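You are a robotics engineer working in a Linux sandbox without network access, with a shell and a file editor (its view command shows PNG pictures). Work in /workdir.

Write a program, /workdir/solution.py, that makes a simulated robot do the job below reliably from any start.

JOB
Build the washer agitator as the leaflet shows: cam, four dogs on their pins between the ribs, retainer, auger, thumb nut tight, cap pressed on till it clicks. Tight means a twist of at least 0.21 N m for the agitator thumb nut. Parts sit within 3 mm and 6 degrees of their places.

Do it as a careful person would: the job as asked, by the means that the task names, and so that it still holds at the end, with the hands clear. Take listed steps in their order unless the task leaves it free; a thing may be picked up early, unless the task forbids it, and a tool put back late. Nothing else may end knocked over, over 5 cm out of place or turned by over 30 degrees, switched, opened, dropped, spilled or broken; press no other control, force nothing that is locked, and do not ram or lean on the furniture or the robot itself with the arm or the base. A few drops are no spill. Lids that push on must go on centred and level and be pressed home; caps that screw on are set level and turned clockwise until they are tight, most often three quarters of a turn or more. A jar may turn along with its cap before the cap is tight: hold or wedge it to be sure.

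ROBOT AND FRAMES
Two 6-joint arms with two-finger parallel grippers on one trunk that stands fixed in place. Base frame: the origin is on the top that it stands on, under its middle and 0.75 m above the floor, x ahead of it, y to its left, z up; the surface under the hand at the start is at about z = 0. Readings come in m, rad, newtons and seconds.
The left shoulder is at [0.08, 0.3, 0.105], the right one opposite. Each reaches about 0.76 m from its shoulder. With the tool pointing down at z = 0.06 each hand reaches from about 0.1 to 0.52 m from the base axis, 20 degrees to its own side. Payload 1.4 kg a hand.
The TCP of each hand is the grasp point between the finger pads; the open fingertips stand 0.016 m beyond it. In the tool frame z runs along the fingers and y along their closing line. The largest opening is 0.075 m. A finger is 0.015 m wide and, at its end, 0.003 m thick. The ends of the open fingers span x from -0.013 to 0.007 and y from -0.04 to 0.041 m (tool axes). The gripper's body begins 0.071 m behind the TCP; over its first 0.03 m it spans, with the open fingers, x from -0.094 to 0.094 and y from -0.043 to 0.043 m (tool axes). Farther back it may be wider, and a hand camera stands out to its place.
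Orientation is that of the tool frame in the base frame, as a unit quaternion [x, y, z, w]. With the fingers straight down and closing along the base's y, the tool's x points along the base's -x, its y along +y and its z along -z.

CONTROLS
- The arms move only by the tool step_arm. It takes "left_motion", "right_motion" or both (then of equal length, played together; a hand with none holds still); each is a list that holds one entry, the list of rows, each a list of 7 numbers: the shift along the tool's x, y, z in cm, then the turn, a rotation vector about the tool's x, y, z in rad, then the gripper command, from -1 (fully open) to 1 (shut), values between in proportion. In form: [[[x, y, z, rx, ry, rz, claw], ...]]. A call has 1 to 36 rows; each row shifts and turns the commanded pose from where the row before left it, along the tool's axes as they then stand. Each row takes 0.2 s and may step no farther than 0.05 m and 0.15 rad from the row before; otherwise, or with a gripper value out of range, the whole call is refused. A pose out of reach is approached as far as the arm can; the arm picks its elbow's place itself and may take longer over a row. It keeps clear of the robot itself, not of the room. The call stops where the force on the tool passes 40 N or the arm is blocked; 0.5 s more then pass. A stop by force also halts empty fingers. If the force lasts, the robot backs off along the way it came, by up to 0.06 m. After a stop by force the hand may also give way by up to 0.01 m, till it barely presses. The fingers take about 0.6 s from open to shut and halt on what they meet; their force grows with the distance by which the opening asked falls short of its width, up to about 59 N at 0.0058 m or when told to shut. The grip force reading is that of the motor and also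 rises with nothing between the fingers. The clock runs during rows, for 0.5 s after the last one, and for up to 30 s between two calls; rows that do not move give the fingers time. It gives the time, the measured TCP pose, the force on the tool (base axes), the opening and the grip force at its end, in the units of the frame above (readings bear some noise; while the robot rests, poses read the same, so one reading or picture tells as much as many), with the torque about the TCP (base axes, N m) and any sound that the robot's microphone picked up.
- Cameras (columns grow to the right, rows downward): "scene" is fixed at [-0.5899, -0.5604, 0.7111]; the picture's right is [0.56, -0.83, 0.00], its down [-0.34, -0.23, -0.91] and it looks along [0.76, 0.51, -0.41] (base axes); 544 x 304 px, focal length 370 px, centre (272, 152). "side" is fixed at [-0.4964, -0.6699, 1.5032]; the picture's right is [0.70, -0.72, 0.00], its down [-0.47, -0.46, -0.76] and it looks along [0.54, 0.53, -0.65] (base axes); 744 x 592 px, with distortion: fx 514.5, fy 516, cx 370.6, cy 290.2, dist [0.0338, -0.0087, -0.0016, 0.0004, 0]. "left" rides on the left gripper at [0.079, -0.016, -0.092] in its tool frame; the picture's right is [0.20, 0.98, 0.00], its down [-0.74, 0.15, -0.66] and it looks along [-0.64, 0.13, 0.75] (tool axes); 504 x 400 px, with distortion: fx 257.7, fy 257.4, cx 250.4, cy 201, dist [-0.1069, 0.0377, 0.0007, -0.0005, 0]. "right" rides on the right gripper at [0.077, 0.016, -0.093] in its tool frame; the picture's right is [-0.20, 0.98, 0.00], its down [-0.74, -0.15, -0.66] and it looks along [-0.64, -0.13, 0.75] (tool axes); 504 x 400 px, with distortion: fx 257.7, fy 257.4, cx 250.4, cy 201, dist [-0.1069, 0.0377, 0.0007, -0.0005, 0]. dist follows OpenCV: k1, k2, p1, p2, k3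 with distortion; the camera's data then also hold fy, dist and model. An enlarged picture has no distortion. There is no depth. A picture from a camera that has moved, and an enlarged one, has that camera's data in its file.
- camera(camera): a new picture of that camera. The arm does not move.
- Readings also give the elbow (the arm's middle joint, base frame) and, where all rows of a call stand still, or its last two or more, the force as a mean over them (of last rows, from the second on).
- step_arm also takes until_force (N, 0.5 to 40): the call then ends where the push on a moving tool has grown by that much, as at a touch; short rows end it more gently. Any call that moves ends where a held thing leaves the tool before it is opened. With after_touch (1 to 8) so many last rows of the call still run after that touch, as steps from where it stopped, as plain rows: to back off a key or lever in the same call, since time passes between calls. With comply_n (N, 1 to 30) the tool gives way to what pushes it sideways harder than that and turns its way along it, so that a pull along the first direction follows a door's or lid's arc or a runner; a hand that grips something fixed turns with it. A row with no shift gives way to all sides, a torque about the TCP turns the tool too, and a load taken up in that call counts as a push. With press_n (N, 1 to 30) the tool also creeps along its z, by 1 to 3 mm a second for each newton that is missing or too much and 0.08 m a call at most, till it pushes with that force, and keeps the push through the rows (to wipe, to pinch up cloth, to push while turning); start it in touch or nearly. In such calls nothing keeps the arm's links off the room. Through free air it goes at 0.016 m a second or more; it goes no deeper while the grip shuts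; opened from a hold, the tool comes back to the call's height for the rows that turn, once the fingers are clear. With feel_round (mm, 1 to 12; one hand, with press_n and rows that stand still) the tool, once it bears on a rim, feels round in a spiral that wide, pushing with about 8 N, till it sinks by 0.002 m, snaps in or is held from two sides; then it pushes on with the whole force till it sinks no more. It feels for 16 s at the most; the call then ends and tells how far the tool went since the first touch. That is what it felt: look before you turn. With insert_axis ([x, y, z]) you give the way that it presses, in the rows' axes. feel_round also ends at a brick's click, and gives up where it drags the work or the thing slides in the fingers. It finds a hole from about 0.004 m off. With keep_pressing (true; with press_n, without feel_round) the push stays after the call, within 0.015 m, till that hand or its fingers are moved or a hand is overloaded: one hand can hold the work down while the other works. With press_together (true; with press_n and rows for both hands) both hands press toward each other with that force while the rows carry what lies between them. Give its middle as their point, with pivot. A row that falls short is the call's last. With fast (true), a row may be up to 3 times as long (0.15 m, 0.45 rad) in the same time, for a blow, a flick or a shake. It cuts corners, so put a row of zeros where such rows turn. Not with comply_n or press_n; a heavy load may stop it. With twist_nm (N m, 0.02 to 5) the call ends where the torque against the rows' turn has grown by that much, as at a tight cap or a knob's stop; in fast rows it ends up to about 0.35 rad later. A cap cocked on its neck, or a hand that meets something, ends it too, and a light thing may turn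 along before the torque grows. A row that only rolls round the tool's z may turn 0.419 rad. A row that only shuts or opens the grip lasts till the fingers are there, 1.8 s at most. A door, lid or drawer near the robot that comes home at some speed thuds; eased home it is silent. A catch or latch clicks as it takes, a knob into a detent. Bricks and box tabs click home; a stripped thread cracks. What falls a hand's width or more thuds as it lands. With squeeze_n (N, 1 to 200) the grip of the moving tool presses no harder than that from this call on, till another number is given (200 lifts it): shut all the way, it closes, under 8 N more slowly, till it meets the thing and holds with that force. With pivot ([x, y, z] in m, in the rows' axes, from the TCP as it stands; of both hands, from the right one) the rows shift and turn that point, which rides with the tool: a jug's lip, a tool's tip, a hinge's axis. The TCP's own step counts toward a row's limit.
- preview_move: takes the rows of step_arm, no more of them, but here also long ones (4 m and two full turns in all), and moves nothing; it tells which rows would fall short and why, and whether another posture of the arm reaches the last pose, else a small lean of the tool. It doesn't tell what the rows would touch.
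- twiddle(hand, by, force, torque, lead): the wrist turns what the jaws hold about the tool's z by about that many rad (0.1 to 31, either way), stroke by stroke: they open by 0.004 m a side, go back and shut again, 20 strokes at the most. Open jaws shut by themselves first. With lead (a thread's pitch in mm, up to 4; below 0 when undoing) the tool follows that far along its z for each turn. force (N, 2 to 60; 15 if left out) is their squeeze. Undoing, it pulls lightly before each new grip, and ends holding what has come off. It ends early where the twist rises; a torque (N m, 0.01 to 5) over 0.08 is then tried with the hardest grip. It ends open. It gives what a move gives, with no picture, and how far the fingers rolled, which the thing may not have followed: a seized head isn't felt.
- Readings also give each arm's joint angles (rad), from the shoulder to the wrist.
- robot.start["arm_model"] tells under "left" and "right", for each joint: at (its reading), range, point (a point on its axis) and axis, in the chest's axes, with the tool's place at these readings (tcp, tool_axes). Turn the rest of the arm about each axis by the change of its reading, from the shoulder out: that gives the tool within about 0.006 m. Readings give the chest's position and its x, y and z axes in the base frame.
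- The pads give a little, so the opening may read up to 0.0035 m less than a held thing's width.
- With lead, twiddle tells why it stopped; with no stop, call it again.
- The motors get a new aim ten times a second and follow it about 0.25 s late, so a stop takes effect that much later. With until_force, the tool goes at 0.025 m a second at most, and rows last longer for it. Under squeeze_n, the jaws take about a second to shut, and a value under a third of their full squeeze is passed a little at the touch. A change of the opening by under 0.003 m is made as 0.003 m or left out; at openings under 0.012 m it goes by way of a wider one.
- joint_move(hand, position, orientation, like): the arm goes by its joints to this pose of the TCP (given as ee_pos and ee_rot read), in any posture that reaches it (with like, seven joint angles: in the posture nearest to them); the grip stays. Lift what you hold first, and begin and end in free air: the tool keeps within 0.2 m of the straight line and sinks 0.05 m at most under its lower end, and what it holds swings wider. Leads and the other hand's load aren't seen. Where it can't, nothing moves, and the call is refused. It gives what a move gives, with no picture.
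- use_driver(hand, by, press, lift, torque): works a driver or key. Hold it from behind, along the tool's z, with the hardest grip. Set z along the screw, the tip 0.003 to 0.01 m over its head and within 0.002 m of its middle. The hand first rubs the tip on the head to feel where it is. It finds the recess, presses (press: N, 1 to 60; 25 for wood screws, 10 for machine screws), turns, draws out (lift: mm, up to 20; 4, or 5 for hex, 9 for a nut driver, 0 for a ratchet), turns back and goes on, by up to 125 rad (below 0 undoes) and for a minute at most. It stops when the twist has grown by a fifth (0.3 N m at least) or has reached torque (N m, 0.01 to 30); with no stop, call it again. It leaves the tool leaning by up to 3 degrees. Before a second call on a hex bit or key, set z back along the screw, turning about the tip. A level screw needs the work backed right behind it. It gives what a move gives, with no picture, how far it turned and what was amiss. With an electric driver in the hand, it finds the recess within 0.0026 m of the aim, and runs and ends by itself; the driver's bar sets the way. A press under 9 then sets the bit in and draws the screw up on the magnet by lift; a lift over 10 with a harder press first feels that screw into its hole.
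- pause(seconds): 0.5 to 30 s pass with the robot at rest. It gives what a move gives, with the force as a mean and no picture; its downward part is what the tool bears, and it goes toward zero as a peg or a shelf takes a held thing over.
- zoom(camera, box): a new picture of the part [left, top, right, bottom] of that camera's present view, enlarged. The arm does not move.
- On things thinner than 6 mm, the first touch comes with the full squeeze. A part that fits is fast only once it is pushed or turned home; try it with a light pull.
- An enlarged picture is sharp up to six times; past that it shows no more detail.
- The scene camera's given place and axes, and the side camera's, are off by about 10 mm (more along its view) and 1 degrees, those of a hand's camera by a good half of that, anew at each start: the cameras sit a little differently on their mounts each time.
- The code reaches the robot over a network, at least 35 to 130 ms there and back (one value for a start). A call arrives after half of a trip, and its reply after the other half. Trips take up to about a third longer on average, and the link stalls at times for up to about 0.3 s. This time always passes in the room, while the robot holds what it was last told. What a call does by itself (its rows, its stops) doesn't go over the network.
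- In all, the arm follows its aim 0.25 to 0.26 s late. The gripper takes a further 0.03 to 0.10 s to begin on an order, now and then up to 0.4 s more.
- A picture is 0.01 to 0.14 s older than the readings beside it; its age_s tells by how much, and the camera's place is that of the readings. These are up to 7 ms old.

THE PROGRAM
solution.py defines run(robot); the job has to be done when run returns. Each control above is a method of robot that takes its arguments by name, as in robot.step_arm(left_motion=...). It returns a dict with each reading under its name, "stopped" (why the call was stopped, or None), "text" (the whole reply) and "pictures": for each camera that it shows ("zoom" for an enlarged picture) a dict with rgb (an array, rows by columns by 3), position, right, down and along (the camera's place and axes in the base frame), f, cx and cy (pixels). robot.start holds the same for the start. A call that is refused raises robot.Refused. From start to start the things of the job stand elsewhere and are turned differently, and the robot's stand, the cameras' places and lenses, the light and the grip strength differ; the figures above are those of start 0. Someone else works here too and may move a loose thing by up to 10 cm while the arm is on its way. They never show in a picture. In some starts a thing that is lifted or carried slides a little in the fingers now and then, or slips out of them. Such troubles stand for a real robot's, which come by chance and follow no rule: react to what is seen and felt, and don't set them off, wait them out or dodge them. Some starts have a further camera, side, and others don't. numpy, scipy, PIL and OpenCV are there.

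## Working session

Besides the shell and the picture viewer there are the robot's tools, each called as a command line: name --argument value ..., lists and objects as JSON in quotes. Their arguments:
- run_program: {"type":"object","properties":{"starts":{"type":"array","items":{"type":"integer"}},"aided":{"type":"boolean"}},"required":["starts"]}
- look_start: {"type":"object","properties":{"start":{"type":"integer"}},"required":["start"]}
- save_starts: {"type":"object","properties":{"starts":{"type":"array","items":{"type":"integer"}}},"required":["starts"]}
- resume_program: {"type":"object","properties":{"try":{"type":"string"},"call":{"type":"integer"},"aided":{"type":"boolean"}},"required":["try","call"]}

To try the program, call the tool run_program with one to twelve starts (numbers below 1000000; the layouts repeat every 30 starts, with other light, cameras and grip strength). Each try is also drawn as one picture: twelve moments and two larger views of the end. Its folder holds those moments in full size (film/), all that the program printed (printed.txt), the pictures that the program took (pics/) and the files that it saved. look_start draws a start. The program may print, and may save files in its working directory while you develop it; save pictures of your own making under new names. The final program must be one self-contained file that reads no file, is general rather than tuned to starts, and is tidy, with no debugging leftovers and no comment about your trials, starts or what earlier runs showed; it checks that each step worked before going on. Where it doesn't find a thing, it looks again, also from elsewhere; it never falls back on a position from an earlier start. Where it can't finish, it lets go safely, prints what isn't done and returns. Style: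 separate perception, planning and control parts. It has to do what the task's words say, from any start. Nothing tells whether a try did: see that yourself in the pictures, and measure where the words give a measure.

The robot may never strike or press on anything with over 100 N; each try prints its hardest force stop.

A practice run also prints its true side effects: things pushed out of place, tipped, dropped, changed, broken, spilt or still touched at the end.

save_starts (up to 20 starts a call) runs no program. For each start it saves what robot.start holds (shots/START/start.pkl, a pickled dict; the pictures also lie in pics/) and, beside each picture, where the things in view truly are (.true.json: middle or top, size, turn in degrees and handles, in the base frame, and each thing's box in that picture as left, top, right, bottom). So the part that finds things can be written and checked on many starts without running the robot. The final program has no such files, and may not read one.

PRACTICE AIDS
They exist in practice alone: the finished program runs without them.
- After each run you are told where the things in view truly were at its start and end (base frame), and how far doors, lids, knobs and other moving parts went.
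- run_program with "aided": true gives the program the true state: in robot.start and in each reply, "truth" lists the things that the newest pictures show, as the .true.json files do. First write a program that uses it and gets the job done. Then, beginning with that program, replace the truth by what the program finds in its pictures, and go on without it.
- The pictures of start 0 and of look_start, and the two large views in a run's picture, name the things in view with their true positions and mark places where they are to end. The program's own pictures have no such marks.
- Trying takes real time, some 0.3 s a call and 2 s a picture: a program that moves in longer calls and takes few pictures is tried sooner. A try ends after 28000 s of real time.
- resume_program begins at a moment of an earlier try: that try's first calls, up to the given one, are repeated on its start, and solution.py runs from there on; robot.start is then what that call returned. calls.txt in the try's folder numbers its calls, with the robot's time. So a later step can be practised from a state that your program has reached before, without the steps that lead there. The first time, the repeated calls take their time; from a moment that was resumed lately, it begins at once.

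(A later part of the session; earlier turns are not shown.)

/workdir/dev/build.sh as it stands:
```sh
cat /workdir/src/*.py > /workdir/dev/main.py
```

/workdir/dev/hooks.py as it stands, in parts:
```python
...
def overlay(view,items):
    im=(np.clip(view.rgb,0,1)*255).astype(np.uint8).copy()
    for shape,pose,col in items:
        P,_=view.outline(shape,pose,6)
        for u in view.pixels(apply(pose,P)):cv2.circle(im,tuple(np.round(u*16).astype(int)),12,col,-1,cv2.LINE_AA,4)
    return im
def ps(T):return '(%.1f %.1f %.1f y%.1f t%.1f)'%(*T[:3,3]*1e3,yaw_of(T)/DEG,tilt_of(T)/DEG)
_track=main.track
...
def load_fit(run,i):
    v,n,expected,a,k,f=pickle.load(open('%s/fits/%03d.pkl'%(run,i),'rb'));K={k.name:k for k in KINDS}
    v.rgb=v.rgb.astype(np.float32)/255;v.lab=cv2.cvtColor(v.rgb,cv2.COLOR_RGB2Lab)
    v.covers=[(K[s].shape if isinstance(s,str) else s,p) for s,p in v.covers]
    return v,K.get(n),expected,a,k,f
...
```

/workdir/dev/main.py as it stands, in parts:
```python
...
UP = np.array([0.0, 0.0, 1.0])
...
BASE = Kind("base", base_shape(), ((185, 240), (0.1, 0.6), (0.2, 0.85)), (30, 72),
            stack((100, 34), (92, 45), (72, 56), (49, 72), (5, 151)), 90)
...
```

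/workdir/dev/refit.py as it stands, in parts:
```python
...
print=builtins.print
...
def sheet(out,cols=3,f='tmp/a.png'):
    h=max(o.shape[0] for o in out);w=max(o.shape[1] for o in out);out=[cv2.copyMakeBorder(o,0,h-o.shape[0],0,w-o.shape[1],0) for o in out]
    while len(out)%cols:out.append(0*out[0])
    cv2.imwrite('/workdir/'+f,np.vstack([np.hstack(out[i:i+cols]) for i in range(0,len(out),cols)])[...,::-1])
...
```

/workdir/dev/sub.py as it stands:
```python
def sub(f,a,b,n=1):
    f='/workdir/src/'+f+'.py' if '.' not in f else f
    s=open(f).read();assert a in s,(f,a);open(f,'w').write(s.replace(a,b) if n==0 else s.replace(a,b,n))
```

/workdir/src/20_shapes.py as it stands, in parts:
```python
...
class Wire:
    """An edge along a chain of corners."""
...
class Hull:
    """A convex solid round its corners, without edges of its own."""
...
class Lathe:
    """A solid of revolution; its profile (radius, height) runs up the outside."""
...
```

View /workdir/tmp/a.png

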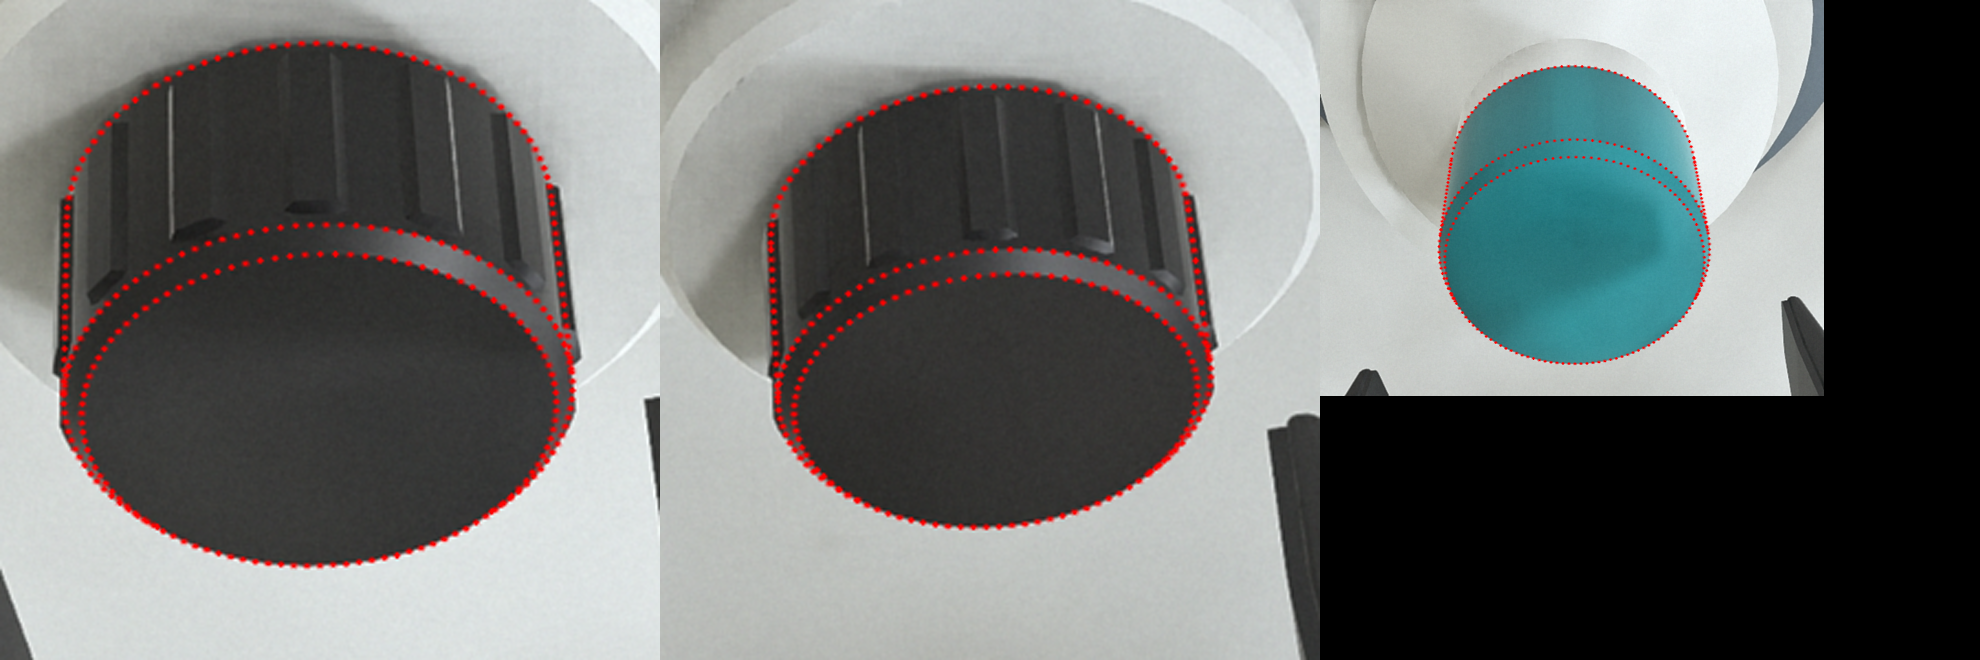

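```bash
cd /workdir/dev; cp -r ../src ../tmp/src_022; cat > ../tmp/e.py <<'E'
import sys;sys.path.insert(0,'/workdir/dev')
from sub import sub
sub('10_geometry','from dataclasses import dataclass\n','from dataclasses import dataclass, field\n')
sub('20_shapes','''    turns = np.linspace(0, 1.15, 80)
    flight = np.c_[61 * np.cos(2 * np.pi * turns), 61 * np.sin(2 * np.pi * turns), 6.5 + 30 * turns]
    return [Lathe([(0, 0), (49, 0), (49, 46), (26, 64), (26, 76), (23, 76), (23, 82.5), (21.5, 84), (4.5, 84),
                   (4.5, 79), (0, 79)], faint=[9]), Wire(flight), Wire(flight - 2 * UP)]
''','''    turns = np.linspace(0, 1.15, 81)
    flight = np.c_[61 * np.cos(2 * np.pi * turns), 61 * np.sin(2 * np.pi * turns), 6.5 + 30 * turns]
    rims = np.array([flight, flight - 2 * UP])
    blade = np.vstack([rims, rims * (0.75, 0.75, 1)])
    return [Lathe([(0, 0), (49, 0), (49, 46), (26, 64), (26, 76), (23, 76), (23, 82.5), (21.5, 84), (4.5, 84),
                   (4.5, 79), (0, 79)], faint=[9]),
            *map(Wire, rims), *(Hull(np.vstack(blade[:, i:i + 5:2])) for i in range(0, 80, 4))]
''')
sub('20_shapes','[(0, 0.9), (13.5, 0.9), (13.5, 13.9), (12.6, 15), (0, 15)]','[(0, 0.8), (14, 0.8), (14, 13.95), (13, 15), (0, 15)]')
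sub('20_shapes','[(0, 0), (26, 0), (26, 25.5), (24.6, 28.5), (0, 30.5)]','[(0, 0), (26.25, 0), (26.25, 26), (24.9, 29.1), (0, 31)]')
E
python ../tmp/e.py; sh build.sh; cat > ../tmp/t.py <<'E'
import sys;sys.path.insert(0,'/workdir/dev')
from refit import *
out=[]
for r,ids in(('018_start0',[1,2,6,8,9]),('020_start0',[1,2]),('022_start0',[2,3,5,6,15,16]),('023_start0',[5,6])):
  for i in ids:
    v,k,e,a,kw,f=load_fit('/workdir/runs/'+r,i);t=time.time();g=main._track(v,k.shape,e,*a,**kw) if 0 else sys.modules['hooks']._track(v,k.shape,e,*a,**kw)
    print(r,i,k.name,'%.2f'%f.score,ps(f.pose),'%.2f'%g.score,ps(g.pose),'%.1fs'%(time.time()-t))
    if k is BASE:out.append(overlay(v,[(k.shape,g.pose,(255,0,0))]))
sheet(out,4)
E
python ../tmp/t.py
```

```text
018_start0 1 auger 0.65 (235.0 -96.7 56.0 y-76.5 t0.1) 0.76 (235.0 -96.7 56.0 y-76.2 t0.1) 0.2s
018_start0 2 base 0.49 (233.6 -98.9 -1.5 y14.3 t0.1) 0.79 (234.9 -97.4 -2.0 y13.0 t0.2) 0.1s
018_start0 6 base 0.54 (234.0 -96.9 -1.7 y16.0 t0.2) 0.75 (233.9 -96.0 -1.9 y13.3 t0.1) 0.1s
018_start0 8 base 0.48 (233.2 -96.4 -1.9 y15.8 t0.2) 0.69 (233.2 -95.5 -1.9 y10.5 t0.0) 0.1s
018_start0 9 auger 0.64 (232.9 -95.4 55.5 y-80.3 t0.4) 0.69 (232.9 -95.4 55.5 y-79.1 t0.4) 0.2s
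020_start0 1 base 0.51 (232.4 -99.0 -2.2 y14.6 t0.3) 0.60 (234.4 -98.4 -2.3 y15.7 t0.0) 0.1s
020_start0 2 base 0.40 (234.0 -99.8 -2.0 y14.0 t0.2) 0.56 (235.1 -98.8 -2.1 y14.9 t0.2) 0.1s
022_start0 2 auger 0.68 (234.2 -96.7 55.7 y-81.7 t0.2) 0.78 (234.3 -96.7 55.7 y-79.5 t0.2) 0.2s
022_start0 3 base 0.52 (234.9 -96.3 -2.1 y12.3 t0.1) 0.75 (234.6 -97.2 -2.1 y15.3 t0.1) 0.1s
022_start0 5 auger 0.63 (235.1 -96.9 55.8 y-78.6 t0.2) 0.73 (235.1 -96.9 55.8 y-78.2 t0.2) 0.2s
022_start0 6 base 0.60 (235.6 -97.4 -1.8 y13.2 t0.1) 0.79 (235.6 -97.4 -1.8 y13.2 t0.1) 0.2s
022_start0 15 auger 0.64 (234.9 -97.2 56.0 y-79.0 t0.3) 0.79 (234.9 -97.2 56.0 y-78.6 t0.3) 0.2s
022_start0 16 base 0.56 (235.6 -97.5 -1.8 y13.1 t0.0) 0.94 (235.6 -97.5 -1.8 y13.2 t0.0) 0.1s
023_start0 5 auger 0.66 (234.8 -97.2 55.8 y-80.0 t0.3) 0.82 (234.8 -97.2 55.7 y-80.3 t0.4) 0.2s
023_start0 6 base 0.50 (234.8 -97.6 -1.7 y13.1 t0.1) 0.86 (235.1 -97.4 -1.6 y13.5 t0.1) 0.1s
```

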